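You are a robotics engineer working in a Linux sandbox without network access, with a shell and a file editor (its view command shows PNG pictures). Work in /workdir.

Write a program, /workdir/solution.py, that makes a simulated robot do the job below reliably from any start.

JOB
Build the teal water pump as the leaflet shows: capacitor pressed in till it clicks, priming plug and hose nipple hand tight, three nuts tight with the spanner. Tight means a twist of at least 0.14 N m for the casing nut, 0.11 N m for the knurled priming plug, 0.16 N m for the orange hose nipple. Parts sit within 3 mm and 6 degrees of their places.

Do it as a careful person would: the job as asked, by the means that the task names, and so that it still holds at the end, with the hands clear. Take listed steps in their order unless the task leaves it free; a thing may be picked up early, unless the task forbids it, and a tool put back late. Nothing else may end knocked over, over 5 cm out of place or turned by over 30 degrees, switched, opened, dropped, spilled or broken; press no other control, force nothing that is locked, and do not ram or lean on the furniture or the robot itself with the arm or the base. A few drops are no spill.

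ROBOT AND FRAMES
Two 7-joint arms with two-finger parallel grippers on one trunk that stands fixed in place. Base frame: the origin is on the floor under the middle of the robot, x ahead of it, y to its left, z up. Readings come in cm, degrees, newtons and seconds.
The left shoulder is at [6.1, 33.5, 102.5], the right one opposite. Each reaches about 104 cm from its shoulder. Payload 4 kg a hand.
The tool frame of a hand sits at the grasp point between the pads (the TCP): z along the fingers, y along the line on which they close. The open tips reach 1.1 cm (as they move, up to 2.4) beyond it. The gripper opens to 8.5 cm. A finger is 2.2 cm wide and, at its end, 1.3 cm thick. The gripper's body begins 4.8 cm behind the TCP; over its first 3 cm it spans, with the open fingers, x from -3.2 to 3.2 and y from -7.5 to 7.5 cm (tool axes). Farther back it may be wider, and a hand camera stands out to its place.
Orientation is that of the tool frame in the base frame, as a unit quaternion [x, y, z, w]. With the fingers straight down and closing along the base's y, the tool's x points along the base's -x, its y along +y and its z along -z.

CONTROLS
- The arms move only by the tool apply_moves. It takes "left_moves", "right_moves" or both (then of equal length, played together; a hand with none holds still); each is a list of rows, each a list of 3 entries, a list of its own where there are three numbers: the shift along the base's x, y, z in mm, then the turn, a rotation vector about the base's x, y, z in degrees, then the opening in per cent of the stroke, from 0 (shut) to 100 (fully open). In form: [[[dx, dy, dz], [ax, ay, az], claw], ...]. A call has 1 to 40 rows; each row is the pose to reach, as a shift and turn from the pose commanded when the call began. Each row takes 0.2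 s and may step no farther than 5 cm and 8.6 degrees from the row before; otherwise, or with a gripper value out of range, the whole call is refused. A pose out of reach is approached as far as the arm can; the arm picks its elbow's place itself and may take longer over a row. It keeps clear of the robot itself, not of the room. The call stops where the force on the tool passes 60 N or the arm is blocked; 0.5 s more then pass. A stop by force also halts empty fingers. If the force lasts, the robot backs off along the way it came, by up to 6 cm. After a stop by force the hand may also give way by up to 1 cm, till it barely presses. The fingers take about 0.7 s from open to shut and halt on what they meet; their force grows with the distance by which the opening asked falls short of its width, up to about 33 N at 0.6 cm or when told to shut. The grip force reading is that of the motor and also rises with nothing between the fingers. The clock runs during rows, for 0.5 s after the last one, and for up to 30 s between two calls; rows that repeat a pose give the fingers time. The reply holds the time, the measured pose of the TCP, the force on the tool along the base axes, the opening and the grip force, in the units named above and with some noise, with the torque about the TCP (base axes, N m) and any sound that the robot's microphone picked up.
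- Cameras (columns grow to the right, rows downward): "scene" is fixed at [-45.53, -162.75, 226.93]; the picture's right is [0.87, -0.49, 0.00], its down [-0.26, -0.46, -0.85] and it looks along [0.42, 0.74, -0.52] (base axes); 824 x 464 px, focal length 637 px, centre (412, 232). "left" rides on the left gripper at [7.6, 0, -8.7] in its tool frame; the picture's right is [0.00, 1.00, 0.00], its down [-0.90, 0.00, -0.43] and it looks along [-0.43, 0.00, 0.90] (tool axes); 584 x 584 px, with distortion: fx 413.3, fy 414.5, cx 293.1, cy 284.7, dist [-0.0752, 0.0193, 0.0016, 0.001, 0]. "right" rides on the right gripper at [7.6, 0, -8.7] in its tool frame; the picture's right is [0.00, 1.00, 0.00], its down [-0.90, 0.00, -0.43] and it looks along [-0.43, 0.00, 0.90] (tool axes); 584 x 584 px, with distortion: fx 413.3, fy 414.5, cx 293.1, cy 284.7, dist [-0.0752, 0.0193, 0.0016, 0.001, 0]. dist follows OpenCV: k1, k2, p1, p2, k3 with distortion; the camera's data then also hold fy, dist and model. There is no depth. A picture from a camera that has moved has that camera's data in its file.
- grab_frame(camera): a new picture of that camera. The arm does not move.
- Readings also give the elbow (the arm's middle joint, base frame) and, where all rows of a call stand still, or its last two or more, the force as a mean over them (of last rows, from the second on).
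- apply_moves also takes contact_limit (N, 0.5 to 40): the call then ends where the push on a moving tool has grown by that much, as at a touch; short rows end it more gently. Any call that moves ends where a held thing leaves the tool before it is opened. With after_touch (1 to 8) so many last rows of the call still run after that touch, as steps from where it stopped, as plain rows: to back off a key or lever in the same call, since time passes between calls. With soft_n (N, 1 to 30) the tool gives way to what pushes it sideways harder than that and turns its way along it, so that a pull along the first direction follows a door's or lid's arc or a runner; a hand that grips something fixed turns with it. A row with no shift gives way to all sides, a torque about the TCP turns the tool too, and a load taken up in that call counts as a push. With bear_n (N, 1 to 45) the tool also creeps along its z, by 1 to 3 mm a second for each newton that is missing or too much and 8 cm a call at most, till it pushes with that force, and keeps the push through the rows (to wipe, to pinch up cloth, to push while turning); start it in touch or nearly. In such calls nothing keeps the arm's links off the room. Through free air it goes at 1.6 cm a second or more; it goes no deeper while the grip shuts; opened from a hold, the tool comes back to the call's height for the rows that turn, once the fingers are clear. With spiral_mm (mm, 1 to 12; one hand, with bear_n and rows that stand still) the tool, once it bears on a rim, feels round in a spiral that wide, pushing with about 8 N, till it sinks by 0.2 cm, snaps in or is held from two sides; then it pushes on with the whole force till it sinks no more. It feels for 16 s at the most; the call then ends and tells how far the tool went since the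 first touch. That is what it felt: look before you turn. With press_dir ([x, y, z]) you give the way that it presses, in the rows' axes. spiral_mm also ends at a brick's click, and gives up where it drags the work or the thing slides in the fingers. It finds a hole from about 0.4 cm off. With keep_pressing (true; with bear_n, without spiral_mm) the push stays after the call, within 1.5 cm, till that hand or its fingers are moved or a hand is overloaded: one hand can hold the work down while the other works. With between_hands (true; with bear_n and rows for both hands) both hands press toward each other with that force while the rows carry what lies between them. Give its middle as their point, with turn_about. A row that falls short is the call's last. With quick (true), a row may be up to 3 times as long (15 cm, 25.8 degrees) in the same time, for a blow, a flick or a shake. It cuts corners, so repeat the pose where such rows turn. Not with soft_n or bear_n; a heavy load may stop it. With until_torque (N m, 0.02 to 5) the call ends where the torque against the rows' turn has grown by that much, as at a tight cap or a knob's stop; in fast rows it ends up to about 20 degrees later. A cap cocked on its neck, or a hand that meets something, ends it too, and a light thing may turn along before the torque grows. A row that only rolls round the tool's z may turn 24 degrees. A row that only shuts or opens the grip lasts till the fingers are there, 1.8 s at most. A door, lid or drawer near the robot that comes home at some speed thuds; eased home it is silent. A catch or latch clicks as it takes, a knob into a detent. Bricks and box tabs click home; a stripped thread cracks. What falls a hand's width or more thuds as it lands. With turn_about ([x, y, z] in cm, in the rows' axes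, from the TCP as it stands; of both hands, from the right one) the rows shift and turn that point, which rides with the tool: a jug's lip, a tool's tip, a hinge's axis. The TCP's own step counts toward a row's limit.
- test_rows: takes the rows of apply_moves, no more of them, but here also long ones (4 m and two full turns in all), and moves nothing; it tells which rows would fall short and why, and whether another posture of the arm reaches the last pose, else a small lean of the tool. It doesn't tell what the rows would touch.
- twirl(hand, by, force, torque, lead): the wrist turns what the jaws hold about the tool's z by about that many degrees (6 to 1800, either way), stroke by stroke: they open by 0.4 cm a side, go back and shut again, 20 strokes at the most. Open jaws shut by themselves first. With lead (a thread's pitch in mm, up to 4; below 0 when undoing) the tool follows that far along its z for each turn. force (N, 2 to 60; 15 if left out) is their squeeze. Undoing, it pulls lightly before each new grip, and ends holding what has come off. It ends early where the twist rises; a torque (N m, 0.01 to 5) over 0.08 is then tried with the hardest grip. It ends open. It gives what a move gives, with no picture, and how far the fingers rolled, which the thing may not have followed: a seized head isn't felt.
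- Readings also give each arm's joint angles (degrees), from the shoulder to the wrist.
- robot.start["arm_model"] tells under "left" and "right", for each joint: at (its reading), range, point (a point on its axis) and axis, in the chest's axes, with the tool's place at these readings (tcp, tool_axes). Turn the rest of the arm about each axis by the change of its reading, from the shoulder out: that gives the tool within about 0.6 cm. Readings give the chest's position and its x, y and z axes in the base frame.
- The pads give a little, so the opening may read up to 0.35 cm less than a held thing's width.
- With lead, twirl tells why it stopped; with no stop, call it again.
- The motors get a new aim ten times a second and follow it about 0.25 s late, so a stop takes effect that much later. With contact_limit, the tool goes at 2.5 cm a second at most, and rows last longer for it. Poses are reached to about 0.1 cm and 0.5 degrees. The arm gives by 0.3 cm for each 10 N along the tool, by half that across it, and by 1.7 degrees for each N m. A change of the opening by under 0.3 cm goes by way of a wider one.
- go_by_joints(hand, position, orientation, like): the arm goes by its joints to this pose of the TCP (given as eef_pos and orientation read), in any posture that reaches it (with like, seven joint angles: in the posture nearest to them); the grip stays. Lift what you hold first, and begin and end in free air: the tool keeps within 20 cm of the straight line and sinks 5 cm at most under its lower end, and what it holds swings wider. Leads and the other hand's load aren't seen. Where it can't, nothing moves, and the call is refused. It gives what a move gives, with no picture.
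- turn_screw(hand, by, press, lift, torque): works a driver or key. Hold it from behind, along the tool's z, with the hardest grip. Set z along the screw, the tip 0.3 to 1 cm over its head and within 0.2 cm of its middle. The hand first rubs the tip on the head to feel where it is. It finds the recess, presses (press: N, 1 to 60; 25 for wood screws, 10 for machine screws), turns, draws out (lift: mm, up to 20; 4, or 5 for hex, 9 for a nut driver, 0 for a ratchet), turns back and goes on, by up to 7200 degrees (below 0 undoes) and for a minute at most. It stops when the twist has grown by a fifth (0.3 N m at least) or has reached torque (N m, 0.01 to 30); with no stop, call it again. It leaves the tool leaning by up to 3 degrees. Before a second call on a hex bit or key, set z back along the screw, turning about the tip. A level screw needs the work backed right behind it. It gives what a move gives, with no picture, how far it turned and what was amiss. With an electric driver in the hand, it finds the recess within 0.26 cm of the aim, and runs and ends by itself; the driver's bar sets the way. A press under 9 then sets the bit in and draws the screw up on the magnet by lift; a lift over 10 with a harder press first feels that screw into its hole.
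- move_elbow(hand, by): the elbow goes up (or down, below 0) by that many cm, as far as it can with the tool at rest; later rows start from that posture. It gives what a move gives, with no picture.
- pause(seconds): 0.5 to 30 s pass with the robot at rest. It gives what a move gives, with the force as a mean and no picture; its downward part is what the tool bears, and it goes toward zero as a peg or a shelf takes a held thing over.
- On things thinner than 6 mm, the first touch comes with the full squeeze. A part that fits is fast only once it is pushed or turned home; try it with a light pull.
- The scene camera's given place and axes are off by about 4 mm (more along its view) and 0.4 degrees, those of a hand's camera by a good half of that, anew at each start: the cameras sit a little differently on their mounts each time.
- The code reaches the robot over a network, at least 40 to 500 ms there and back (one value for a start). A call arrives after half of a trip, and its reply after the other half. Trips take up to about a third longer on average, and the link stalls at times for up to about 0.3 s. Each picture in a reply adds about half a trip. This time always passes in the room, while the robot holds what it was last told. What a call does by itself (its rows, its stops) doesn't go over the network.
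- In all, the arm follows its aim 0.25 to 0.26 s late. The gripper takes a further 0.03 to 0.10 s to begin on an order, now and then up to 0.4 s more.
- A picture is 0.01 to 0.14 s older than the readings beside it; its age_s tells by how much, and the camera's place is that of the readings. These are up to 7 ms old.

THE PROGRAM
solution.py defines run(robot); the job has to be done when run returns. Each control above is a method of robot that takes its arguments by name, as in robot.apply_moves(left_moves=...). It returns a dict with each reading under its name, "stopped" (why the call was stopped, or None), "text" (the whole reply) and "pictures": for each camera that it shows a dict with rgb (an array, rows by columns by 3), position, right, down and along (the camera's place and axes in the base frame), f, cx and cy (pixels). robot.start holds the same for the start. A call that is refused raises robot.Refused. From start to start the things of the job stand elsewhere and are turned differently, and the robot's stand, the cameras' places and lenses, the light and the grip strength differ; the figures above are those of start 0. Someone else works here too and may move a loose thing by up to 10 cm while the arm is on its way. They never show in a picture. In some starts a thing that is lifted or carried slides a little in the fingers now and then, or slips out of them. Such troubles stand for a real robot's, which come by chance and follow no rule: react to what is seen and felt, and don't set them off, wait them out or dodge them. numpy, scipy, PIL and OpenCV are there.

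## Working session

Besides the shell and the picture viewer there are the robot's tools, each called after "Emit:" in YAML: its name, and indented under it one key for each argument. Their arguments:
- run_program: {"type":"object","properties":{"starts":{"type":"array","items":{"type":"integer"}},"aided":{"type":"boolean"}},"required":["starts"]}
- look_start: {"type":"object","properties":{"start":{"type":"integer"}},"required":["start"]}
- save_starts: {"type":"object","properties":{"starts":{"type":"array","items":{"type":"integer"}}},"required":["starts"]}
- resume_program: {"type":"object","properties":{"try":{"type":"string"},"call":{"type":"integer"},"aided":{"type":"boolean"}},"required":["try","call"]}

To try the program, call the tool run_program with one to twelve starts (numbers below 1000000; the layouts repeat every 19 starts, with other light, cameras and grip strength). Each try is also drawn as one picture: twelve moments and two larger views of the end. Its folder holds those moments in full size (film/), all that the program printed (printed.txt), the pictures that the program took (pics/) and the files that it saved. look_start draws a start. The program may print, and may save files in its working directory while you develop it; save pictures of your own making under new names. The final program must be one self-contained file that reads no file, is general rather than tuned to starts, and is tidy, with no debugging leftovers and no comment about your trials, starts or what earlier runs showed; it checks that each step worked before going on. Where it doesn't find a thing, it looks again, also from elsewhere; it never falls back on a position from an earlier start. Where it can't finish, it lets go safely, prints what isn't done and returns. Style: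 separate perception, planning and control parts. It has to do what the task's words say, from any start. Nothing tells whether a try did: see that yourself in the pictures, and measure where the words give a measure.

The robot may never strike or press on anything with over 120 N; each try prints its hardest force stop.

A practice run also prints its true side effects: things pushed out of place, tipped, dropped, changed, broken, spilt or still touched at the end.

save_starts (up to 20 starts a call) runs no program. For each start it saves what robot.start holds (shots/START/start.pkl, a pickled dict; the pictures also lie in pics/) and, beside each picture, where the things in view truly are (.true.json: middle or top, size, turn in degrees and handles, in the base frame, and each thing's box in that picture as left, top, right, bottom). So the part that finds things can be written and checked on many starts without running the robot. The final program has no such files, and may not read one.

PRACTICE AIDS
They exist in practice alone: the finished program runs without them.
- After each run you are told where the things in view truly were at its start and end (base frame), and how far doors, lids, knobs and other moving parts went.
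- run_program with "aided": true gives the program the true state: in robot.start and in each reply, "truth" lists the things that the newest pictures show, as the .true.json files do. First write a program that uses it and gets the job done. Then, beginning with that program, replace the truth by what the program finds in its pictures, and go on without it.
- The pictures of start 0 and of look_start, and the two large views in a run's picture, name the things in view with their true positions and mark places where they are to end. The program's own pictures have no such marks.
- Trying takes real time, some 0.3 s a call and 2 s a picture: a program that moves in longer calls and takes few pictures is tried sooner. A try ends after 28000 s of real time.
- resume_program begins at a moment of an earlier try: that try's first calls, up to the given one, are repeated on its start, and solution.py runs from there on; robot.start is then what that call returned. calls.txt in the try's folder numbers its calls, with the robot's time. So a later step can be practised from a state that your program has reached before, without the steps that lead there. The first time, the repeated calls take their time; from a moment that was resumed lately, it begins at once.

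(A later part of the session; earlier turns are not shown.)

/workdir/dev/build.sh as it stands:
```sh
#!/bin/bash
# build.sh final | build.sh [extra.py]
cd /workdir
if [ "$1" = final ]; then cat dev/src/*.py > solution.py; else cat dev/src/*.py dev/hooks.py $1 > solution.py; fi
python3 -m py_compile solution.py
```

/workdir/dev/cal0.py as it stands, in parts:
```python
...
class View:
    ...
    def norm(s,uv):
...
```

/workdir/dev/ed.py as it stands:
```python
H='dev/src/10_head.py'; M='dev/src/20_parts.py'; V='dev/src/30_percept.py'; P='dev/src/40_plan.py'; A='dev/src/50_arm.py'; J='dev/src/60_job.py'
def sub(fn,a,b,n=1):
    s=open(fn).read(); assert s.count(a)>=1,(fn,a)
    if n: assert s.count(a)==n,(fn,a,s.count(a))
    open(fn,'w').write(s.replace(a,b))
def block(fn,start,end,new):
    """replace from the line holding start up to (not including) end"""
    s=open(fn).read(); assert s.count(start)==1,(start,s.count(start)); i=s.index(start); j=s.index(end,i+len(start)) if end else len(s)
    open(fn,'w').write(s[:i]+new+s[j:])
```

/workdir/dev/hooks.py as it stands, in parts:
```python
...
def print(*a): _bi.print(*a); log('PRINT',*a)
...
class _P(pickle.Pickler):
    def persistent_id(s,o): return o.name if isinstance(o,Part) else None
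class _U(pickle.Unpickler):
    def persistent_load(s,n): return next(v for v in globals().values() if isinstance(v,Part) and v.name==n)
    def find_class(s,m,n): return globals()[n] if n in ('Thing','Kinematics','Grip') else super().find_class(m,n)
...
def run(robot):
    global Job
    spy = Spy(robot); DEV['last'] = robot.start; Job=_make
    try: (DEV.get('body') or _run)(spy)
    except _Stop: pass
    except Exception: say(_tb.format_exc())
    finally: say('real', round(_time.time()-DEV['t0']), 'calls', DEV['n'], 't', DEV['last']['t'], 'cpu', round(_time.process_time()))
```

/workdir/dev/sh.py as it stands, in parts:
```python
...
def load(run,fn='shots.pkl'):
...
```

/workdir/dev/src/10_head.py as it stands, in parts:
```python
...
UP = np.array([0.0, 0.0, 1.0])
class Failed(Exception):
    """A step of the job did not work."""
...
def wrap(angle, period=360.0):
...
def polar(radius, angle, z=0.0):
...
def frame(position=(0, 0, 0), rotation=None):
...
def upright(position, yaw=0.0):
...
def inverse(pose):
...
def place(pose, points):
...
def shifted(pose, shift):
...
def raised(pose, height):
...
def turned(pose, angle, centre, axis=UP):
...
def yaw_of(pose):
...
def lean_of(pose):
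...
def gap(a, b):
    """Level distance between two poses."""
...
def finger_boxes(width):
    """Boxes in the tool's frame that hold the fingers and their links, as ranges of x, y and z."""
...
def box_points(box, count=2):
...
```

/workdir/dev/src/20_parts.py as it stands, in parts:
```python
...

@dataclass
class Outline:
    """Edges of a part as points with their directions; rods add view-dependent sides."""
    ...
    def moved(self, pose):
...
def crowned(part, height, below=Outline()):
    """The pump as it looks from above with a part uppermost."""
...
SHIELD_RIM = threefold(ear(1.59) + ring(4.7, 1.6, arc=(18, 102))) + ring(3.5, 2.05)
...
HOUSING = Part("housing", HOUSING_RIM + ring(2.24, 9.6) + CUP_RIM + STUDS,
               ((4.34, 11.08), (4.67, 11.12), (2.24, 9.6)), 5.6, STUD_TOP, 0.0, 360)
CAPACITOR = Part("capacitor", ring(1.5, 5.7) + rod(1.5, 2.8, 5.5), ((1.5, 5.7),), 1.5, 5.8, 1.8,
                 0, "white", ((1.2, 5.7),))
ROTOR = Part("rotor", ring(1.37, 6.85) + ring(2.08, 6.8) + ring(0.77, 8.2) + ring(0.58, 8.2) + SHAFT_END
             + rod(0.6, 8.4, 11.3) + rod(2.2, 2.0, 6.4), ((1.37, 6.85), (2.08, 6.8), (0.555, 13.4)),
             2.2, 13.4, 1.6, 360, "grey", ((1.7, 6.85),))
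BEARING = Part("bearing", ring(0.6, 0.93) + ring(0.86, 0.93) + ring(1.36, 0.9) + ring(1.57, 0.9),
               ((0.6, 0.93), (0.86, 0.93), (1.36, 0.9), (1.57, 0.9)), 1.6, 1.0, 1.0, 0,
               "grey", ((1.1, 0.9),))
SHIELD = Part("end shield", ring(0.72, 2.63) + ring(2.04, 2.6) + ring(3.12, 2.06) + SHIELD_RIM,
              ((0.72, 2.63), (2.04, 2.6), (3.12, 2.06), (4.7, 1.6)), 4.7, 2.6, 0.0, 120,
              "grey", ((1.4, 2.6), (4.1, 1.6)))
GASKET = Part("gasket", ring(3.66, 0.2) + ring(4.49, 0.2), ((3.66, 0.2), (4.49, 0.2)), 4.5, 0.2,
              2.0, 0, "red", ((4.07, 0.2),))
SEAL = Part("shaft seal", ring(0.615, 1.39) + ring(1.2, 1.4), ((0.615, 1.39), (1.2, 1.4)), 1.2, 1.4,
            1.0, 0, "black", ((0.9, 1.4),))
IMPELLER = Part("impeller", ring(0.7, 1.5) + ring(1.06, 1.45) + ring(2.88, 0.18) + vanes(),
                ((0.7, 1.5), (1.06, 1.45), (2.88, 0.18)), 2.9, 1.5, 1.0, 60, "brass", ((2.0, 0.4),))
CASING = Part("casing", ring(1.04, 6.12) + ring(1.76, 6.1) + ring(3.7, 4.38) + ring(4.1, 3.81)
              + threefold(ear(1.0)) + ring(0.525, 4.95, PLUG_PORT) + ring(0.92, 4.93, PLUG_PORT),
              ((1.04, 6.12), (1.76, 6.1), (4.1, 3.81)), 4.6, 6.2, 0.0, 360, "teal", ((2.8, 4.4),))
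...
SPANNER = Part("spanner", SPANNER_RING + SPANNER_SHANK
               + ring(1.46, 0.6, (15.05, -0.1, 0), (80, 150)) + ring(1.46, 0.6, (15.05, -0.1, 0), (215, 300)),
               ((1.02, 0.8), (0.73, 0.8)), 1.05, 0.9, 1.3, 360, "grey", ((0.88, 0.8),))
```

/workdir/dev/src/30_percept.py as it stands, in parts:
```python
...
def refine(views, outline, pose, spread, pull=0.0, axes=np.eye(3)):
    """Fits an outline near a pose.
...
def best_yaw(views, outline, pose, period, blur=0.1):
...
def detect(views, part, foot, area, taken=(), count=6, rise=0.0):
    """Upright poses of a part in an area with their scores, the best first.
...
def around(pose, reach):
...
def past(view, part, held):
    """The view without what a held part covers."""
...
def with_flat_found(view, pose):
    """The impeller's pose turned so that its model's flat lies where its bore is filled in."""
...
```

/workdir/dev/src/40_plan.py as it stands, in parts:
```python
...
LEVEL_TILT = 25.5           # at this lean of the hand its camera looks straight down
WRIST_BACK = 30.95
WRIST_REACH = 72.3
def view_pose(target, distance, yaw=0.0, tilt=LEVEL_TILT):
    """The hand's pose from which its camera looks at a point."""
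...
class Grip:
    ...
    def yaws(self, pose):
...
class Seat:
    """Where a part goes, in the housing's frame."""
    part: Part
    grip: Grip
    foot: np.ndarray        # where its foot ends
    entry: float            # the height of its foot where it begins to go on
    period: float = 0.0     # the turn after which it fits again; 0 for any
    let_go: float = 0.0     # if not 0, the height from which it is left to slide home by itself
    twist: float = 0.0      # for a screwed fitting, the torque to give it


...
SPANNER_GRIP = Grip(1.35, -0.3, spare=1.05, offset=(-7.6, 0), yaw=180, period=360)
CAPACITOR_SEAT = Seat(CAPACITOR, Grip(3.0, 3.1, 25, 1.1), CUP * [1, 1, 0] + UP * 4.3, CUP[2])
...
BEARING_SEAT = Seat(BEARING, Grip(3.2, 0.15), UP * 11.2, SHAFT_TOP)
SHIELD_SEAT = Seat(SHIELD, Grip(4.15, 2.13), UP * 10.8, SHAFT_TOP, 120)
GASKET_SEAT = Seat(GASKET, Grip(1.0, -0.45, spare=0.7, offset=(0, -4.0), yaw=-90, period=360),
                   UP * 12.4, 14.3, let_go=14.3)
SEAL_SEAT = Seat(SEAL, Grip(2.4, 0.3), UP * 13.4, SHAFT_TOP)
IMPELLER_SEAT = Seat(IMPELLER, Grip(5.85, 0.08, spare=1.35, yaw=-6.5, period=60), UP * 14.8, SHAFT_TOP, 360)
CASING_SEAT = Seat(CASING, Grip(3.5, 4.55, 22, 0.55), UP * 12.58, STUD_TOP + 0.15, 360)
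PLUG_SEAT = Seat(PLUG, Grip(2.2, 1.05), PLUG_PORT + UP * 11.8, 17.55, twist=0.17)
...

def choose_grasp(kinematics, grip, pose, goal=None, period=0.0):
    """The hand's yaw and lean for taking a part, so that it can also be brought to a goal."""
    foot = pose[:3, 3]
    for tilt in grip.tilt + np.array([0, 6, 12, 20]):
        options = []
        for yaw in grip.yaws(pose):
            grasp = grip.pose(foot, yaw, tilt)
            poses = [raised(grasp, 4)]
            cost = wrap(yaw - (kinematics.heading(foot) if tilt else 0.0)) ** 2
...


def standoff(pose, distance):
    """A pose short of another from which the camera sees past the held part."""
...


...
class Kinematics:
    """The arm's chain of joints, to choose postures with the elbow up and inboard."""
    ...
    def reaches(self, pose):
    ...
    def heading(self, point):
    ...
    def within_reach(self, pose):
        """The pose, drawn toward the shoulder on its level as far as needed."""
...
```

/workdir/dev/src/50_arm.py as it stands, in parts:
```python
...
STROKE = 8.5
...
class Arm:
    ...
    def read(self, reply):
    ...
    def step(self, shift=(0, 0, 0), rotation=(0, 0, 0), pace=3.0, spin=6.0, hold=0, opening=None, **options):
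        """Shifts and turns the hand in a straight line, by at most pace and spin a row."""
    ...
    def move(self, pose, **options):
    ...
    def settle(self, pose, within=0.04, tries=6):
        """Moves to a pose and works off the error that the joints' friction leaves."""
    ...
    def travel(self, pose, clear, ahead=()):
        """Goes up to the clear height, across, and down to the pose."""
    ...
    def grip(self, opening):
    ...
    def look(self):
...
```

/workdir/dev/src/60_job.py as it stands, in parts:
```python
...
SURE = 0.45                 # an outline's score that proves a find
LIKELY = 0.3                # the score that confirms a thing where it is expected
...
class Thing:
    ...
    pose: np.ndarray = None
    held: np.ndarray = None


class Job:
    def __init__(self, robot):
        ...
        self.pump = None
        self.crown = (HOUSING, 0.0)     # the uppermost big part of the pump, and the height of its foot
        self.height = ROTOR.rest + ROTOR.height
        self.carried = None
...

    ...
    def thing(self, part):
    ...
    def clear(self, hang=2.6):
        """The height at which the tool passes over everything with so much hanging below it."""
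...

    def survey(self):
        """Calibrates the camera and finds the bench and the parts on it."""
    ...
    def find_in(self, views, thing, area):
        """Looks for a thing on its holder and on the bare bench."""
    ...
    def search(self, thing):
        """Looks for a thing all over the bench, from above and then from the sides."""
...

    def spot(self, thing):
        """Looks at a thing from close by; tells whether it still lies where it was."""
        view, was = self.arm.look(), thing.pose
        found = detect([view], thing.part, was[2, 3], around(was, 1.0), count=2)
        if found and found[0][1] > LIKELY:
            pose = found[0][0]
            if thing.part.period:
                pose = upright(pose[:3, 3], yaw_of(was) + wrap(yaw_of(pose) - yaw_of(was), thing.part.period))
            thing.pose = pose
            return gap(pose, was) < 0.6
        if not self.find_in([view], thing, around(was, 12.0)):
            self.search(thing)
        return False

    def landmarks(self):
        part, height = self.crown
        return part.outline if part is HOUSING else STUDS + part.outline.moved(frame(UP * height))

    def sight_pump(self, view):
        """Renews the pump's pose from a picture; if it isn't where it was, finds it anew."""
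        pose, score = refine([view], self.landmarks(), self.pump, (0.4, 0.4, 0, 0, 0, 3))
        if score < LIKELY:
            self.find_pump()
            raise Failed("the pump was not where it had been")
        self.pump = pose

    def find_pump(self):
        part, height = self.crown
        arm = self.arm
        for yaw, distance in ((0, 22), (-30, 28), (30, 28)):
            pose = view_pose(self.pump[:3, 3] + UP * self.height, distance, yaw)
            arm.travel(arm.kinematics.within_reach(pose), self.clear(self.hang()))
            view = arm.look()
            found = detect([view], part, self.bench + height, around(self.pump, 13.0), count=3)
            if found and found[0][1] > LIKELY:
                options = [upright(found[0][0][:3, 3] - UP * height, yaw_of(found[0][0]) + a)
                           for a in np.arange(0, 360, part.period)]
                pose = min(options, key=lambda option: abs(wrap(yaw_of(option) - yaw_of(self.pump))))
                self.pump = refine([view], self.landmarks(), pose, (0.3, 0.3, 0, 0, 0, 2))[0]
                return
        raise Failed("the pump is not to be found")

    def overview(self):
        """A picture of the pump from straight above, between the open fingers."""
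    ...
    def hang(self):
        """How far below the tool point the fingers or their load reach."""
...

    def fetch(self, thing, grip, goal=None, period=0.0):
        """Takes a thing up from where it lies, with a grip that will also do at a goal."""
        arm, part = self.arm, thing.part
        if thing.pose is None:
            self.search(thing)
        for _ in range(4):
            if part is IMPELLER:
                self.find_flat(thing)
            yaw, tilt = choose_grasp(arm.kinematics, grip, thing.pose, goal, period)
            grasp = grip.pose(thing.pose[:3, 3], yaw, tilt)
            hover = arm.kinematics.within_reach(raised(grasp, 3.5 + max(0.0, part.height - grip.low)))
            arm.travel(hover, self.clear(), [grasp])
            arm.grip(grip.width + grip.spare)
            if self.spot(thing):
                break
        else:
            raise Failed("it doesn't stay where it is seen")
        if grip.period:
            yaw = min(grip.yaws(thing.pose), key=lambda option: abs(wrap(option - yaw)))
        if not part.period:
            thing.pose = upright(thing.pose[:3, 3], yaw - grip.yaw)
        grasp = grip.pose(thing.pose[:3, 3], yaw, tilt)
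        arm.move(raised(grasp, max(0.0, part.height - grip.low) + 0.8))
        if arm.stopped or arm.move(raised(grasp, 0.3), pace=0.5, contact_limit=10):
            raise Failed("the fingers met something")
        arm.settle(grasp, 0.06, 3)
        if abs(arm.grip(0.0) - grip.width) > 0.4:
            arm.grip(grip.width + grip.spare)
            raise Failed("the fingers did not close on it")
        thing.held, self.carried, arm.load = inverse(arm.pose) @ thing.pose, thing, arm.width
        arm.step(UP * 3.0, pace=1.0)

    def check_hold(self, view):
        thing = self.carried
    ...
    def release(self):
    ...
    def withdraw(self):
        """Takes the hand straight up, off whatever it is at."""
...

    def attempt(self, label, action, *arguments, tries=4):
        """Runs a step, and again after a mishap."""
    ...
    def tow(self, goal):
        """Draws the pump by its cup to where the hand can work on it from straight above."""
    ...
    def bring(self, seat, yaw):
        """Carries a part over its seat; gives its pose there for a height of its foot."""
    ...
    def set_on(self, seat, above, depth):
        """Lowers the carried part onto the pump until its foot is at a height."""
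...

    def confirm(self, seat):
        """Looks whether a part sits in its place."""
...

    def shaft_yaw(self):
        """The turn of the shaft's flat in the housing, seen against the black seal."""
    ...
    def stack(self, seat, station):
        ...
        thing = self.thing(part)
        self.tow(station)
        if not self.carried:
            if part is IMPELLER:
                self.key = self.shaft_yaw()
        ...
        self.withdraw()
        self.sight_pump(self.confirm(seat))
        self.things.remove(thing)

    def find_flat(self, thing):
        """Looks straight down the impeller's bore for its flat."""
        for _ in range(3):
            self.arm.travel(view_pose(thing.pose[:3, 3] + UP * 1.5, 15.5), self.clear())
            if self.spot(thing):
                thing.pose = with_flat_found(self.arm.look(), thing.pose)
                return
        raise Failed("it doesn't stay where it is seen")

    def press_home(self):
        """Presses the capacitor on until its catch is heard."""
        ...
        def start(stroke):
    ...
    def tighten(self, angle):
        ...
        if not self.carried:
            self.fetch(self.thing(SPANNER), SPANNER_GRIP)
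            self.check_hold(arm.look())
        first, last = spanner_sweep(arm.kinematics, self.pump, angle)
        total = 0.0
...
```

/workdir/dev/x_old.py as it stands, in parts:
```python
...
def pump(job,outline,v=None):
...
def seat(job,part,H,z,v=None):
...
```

```bash
cd /workdir; python3 - <<'E'
exec(open('dev/ed.py').read())
# ---- parts: the looks of the pump
s=open(M).read().rstrip('\n')+'''

SHIELDED = crowned(SHIELD, 10.8)
GASKETED = crowned(GASKET, 12.4, SHIELD_RIM.moved(frame(UP * 10.8)))
CLOSED = crowned(CASING, 12.58)


'''
open(M,'w').write(s)
sub(P,"    let_go: float = 0.0 ","    look: Part = None       # how the pump looks from then on, if that changes\n    let_go: float = 0.0 ")
sub(P,"SHAFT_TOP, 120)","SHAFT_TOP, 120, SHIELDED)")
sub(P,"14.3, let_go=14.3)","14.3, look=GASKETED, let_go=14.3)")
sub(P,"STUD_TOP + 0.15, 360)","STUD_TOP + 0.15, 360, CLOSED)")
block(P,"def choose_grasp(","def standoff(",'''def clearance(pose, opening, obstacles):
    """How far the hand stays from things given as points with all below them solid."""
    boxes = [*finger_boxes(opening), HAND_BODY, HAND_CAMERA]
    hand = place(pose, np.vstack([box_points(box, 4) for box in boxes]))
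    apart = hand[:, None] - obstacles[np.linalg.norm((obstacles - pose[:3, 3])[:, :2], axis=1) < 14]
    return float(np.maximum(np.linalg.norm(apart[..., :2], axis=2), apart[..., 2]).min(initial=9.0))


def choose_grasp(kinematics, grip, pose, obstacles, goal=None, period=0.0, shun=()):
    """The hand's yaw and lean for taking a part, so that it can also be brought to a goal.

    shun: yaws at which the fingers have met something.
    """
    foot, options = pose[:3, 3], []
    for lean in (0, 6, 12, 20):
        tilt = grip.tilt + lean
        for yaw in grip.yaws(pose):
            grasp = grip.pose(foot, yaw, tilt)
            poses = [raised(grasp, 4)]
            cost = 2000 * lean + wrap(yaw - (kinematics.heading(foot) if tilt else 0.0)) ** 2
            if goal is not None and period:
                carried = upright(goal[:3, 3], yaw_of(pose) + wrap(yaw_of(goal) - yaw_of(pose), period))
                poses.append(raised(carried @ inverse(pose) @ grasp, 3))
                cost += yaw_of(poses[1]) ** 2
            if all(kinematics.reaches(p) and abs(yaw_of(p)) < 125 for p in poses):
                cost += 1e5 * max(0.0, 0.6 - clearance(grasp, grip.width + grip.spare, obstacles))
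                cost += 1e4 * sum(abs(wrap(yaw - other, 180)) < 30 for other in shun)
                options.append((cost, yaw, tilt))
        if options and min(options)[0] < 2000 * (lean + 6):
            break
    if not options:
        raise Failed("it lies out of the arm's reach")
    return min(options)[1:]


''')
sub(P,"WRIST_BACK =","HAND_BODY = ((-3.8, 3.8), (-3.8, 3.8), (-14.0, -4.8))\nHAND_CAMERA = ((5.0, 10.0), (-2.2, 2.2), (-11.5, -7.5))\nWRIST_BACK =")

sub(J,"    held: np.ndarray = None\n","    held: np.ndarray = None\n    shun: tuple = ()        # yaws of the hand at which the fingers met something beside it\n")
sub(J,"        self.crown = (HOUSING, 0.0)     # the uppermost big part of the pump, and the height of its foot\n",
      "        self.look = HOUSING             # how the pump looks by now\n")
sub(J,"    def survey(self):",'''    def obstacles(self, thing):
        """Points on top of everything but one thing."""
        others = [(other.part, other.pose) for other in self.things if other is not thing and other.pose is not None]
        others += [(self.look, self.pump), (CAPACITOR, self.pump @ frame(CAPACITOR_SEAT.foot))]
        return np.vstack([place(pose, part.outline.points) for part, pose in others])

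    def survey(self):''')
block(J,"    def spot(self, thing):","    def overview(self):",'''    def spot(self, thing):
        """Renews a thing's pose from close by; if it isn't where it was, finds it anew."""
        view, was, part = self.arm.look(), thing.pose, thing.part
        found = detect([view], part, was[2, 3], around(was, 1.0), count=2)
        if found and found[0][1] > LIKELY:
            pose = found[0][0]
            spin = wrap(yaw_of(pose) - yaw_of(was), part.period) if part.period else 0.0
            thing.pose = upright(pose[:3, 3], yaw_of(was) + spin)
            if gap(pose, was) < 0.6:
                return view
        else:
            self.trace(thing, was)
        raise Failed("it was not where it had been")

    def trace(self, thing, near):
        """Looks for a thing round a place, and then everywhere."""
        arm = self.arm
        thing.pose, thing.shun = None, ()
        self.withdraw()
        arm.travel(arm.kinematics.within_reach(view_pose(np.r_[near[:2, 3], self.bench], 28)), self.clear())
        arm.grip(STROKE)
        if not self.find_in([arm.look()], thing, around(near, 13.0)):
            self.search(thing)

    def sight_pump(self, view):
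        """Renews the pump's pose from a picture; if it isn't where it was, finds it anew."""
        if self.carried:
            view = past(view, self.carried.part, self.carried.held)
        pose, score = refine([view], self.look.outline, self.pump, (0.4, 0.4, 0, 0, 0, 3))
        if score < LIKELY:
            self.find_pump()
            raise Failed("the pump was not where it had been")
        self.pump = pose

    def find_pump(self):
        arm = self.arm
        for yaw, distance in ((0, 22), (-30, 28), (30, 28)):
            pose = view_pose(self.pump[:3, 3] + UP * self.height, distance, yaw)
            if self.carried:
                pose = shifted(pose, polar(-8.0, yaw))
            arm.travel(arm.kinematics.within_reach(pose), self.clear(self.hang()))
            view = arm.look()
            found = detect([view], self.look, self.bench, around(self.pump, 13.0), count=3)
            if found and found[0][1] > LIKELY:
                pose = found[0][0]
                options = [turned(pose, a, pose[:3, 3]) for a in np.arange(0, 360, self.look.period)]
                pose = min(options, key=lambda option: abs(wrap(yaw_of(option) - yaw_of(self.pump))))
                self.pump = refine([view], self.look.outline, pose, (0.3, 0.3, 0, 0, 0, 2))[0]
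                return
        raise Failed("the pump is not to be found")

''')
block(J,"    def fetch(self","    def check_hold(",'''    def fetch(self, thing, grip, goal=None, period=0.0):
        """Takes a thing up from where it lies, with a grip that will also do at a goal."""
        arm, part = self.arm, thing.part
        if thing.pose is None:
            self.search(thing)
        if part is IMPELLER:
            self.find_flat(thing)
        yaw, tilt = choose_grasp(arm.kinematics, grip, thing.pose, self.obstacles(thing), goal, period, thing.shun)
        if not part.period:
            thing.pose = upright(thing.pose[:3, 3], yaw - grip.yaw)
        on_part = inverse(thing.pose) @ grip.pose(thing.pose[:3, 3], yaw, tilt)
        above = max(0.0, part.height - grip.low) + 0.8
        arm.travel(arm.kinematics.within_reach(raised(thing.pose @ on_part, above + 2.7)), self.clear(),
                   [thing.pose @ on_part])
        arm.grip(grip.width + grip.spare)
        self.spot(thing)
        grasp = thing.pose @ on_part
        arm.move(raised(grasp, above), pace=0.5, contact_limit=6)
        if arm.stopped or arm.move(grasp, pace=0.25, contact_limit=5) or arm.pose[2, 3] > grasp[2, 3] + 0.25:
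            thing.shun += (yaw,)
            raise Failed("the fingers met something")
        arm.settle(grasp, 0.06, 2)
        if abs(arm.grip(0.0) - grip.width) > 0.4:
            arm.grip(grip.width + grip.spare)
            raise Failed("the fingers did not close on it")
        thing.held, self.carried, arm.load = inverse(arm.pose) @ thing.pose, thing, arm.width
        arm.step(UP * 3.0, pace=1.0)
        self.check_hold(arm.look())

''')
block(J,"    def find_flat(self","    def press_home(",'''    def find_flat(self, thing):
        """Looks straight down the impeller's bore for its flat."""
        self.arm.travel(view_pose(thing.pose[:3, 3] + UP * 1.5, 15.5), self.clear())
        self.arm.grip(STROKE)
        view = self.spot(thing)
        thing.pose = with_flat_found(view, thing.pose)

''')
sub(J,"""            self.fetch(self.thing(SPANNER), SPANNER_GRIP)
            self.check_hold(arm.look())
""","""            self.fetch(self.thing(SPANNER), SPANNER_GRIP)
""")
sub(J,"*arguments, tries=4)","*arguments, tries=6)")
block(J,"    def confirm(self","    def shaft_yaw(",'''    def in_place(self, seat):
        """Looks whether a part sits in its place."""
        view = self.overview()
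        spin = 3 if seat.part.period else 0
        expected = self.pump @ frame(seat.foot)
        if seat.part.period:
            expected = best_yaw([view], seat.part.outline, expected, min(seat.part.period, 60))
        pose, score = refine([view], seat.part.outline, expected, (0.3, 0.3, 0.5, 2, 2, spin), 0.005)
        if score < SURE or gap(pose, expected) > 0.3 or pose[2, 3] > expected[2, 3] + 0.4 or lean_of(pose) > 5:
            return False
        self.things.remove(self.thing(seat.part))
        self.look = seat.look or self.look
        return True

''')
block(J,"        self.tow(station)\n        if not self.carried:\n            if part is IMPELLER","    def find_flat(",'''        if thing.pose is None and part is not CAPACITOR and self.in_place(seat):
            return
        self.tow(station)
        if not self.carried:
            if part is IMPELLER:
                self.key = self.shaft_yaw()
            self.fetch(thing, seat.grip, self.pump @ upright(seat.foot, self.key * (part is IMPELLER)), seat.period)
        self.height = max(self.height, seat.foot[2] + part.height * (part is not CASING))
        above = self.bring(seat, self.key * (part is IMPELLER))
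        arm.heard = ""
        self.set_on(seat, above, seat.foot[2])
        if part is CAPACITOR:
            self.press_home()
        self.release()
        thing.pose = None
        self.height = max(self.height, seat.foot[2] + part.height)
        self.withdraw()
        if not self.in_place(seat):
            raise Failed("it is not seen in its place")

''')
sub(J,"        self.height = max(self.height, seat.foot[2] + part.height * (part is not CASING))\n","")
sub(J,"""        self.things.remove(self.thing(seat.part))
        self.look""","""        self.things.remove(self.thing(seat.part))
        self.height = max(self.height, seat.foot[2] + seat.part.height)
        self.look""")
sub(J,"""        self.sight_pump(self.confirm(seat))
        self.things.remove(thing)
""","""        if not self.in_place(seat):
            raise Failed("it is not seen in its place")
""")
sub(J,"@dataclass\nclass Thing","@dataclass(eq=False)\nclass Thing")
sub(M,"@dataclass\nclass Part","@dataclass(eq=False)\nclass Part")
E
sed -i "s/say('real', round/import resource; say('rss',resource.getrusage(0).ru_maxrss>>10,'real', round/" dev/hooks.py
sed -i "s/    def persistent_load(s,n): return next(v for v in globals().values() if isinstance(v,Part) and v.name==n)/    def persistent_load(s,n): return globals()[n] if n.isupper() else next(v for v in globals().values() if isinstance(v,Part) and v.name==n)/; s/    def persistent_id(s,o): return o.name if isinstance(o,Part) else None/    def persistent_id(s,o): return next(k for k,v in globals().items() if v is o) if isinstance(o,Part) else None/" dev/hooks.py
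dev/build.sh; python3 - <<'E'
exec(open('/workdir/dev/pt.py').read())
import pickle
st=pickle.load(open('shots/0/start.pkl','rb')); K=Kinematics(st['arm_model']['left'],np.array(st['chest position']))
obs=place(frame((56.5,36.8,75)),SEAL.outline.points); t=time.time()
print(choose_grasp(K,BEARING_SEAT.grip,frame((55.1,41.2,75)),obs),time.time()-t)
obs=np.vstack([place(frame((73.5,30.3,74)),HOUSING.outline.points),place(frame((72,55,75.6)),ROTOR.outline.points)]); t=time.time()
print(choose_grasp(K,SHIELD_SEAT.grip,frame((70,43.2,74)),obs,frame((73.5,30.3,85)),120),time.time()-t)
obs=place(frame((56.5,43,75)),BEARING.outline.points); t=time.time()
print(choose_grasp(K,GASKET_SEAT.grip,frame((56,52,76)),obs),time.time()-t)
E
free -m
```

```text
(np.float64(-25.0), 0.0) 0.1705021858215332
(np.float64(0.0), 0.0) 0.7584693431854248
(np.float64(-90.0), 0.0) 0.008130788803100586
               total        used        free      shared  buff/cache   available
Mem:            3987         351        3510          13         345        3635
Swap:              0           0           0
```

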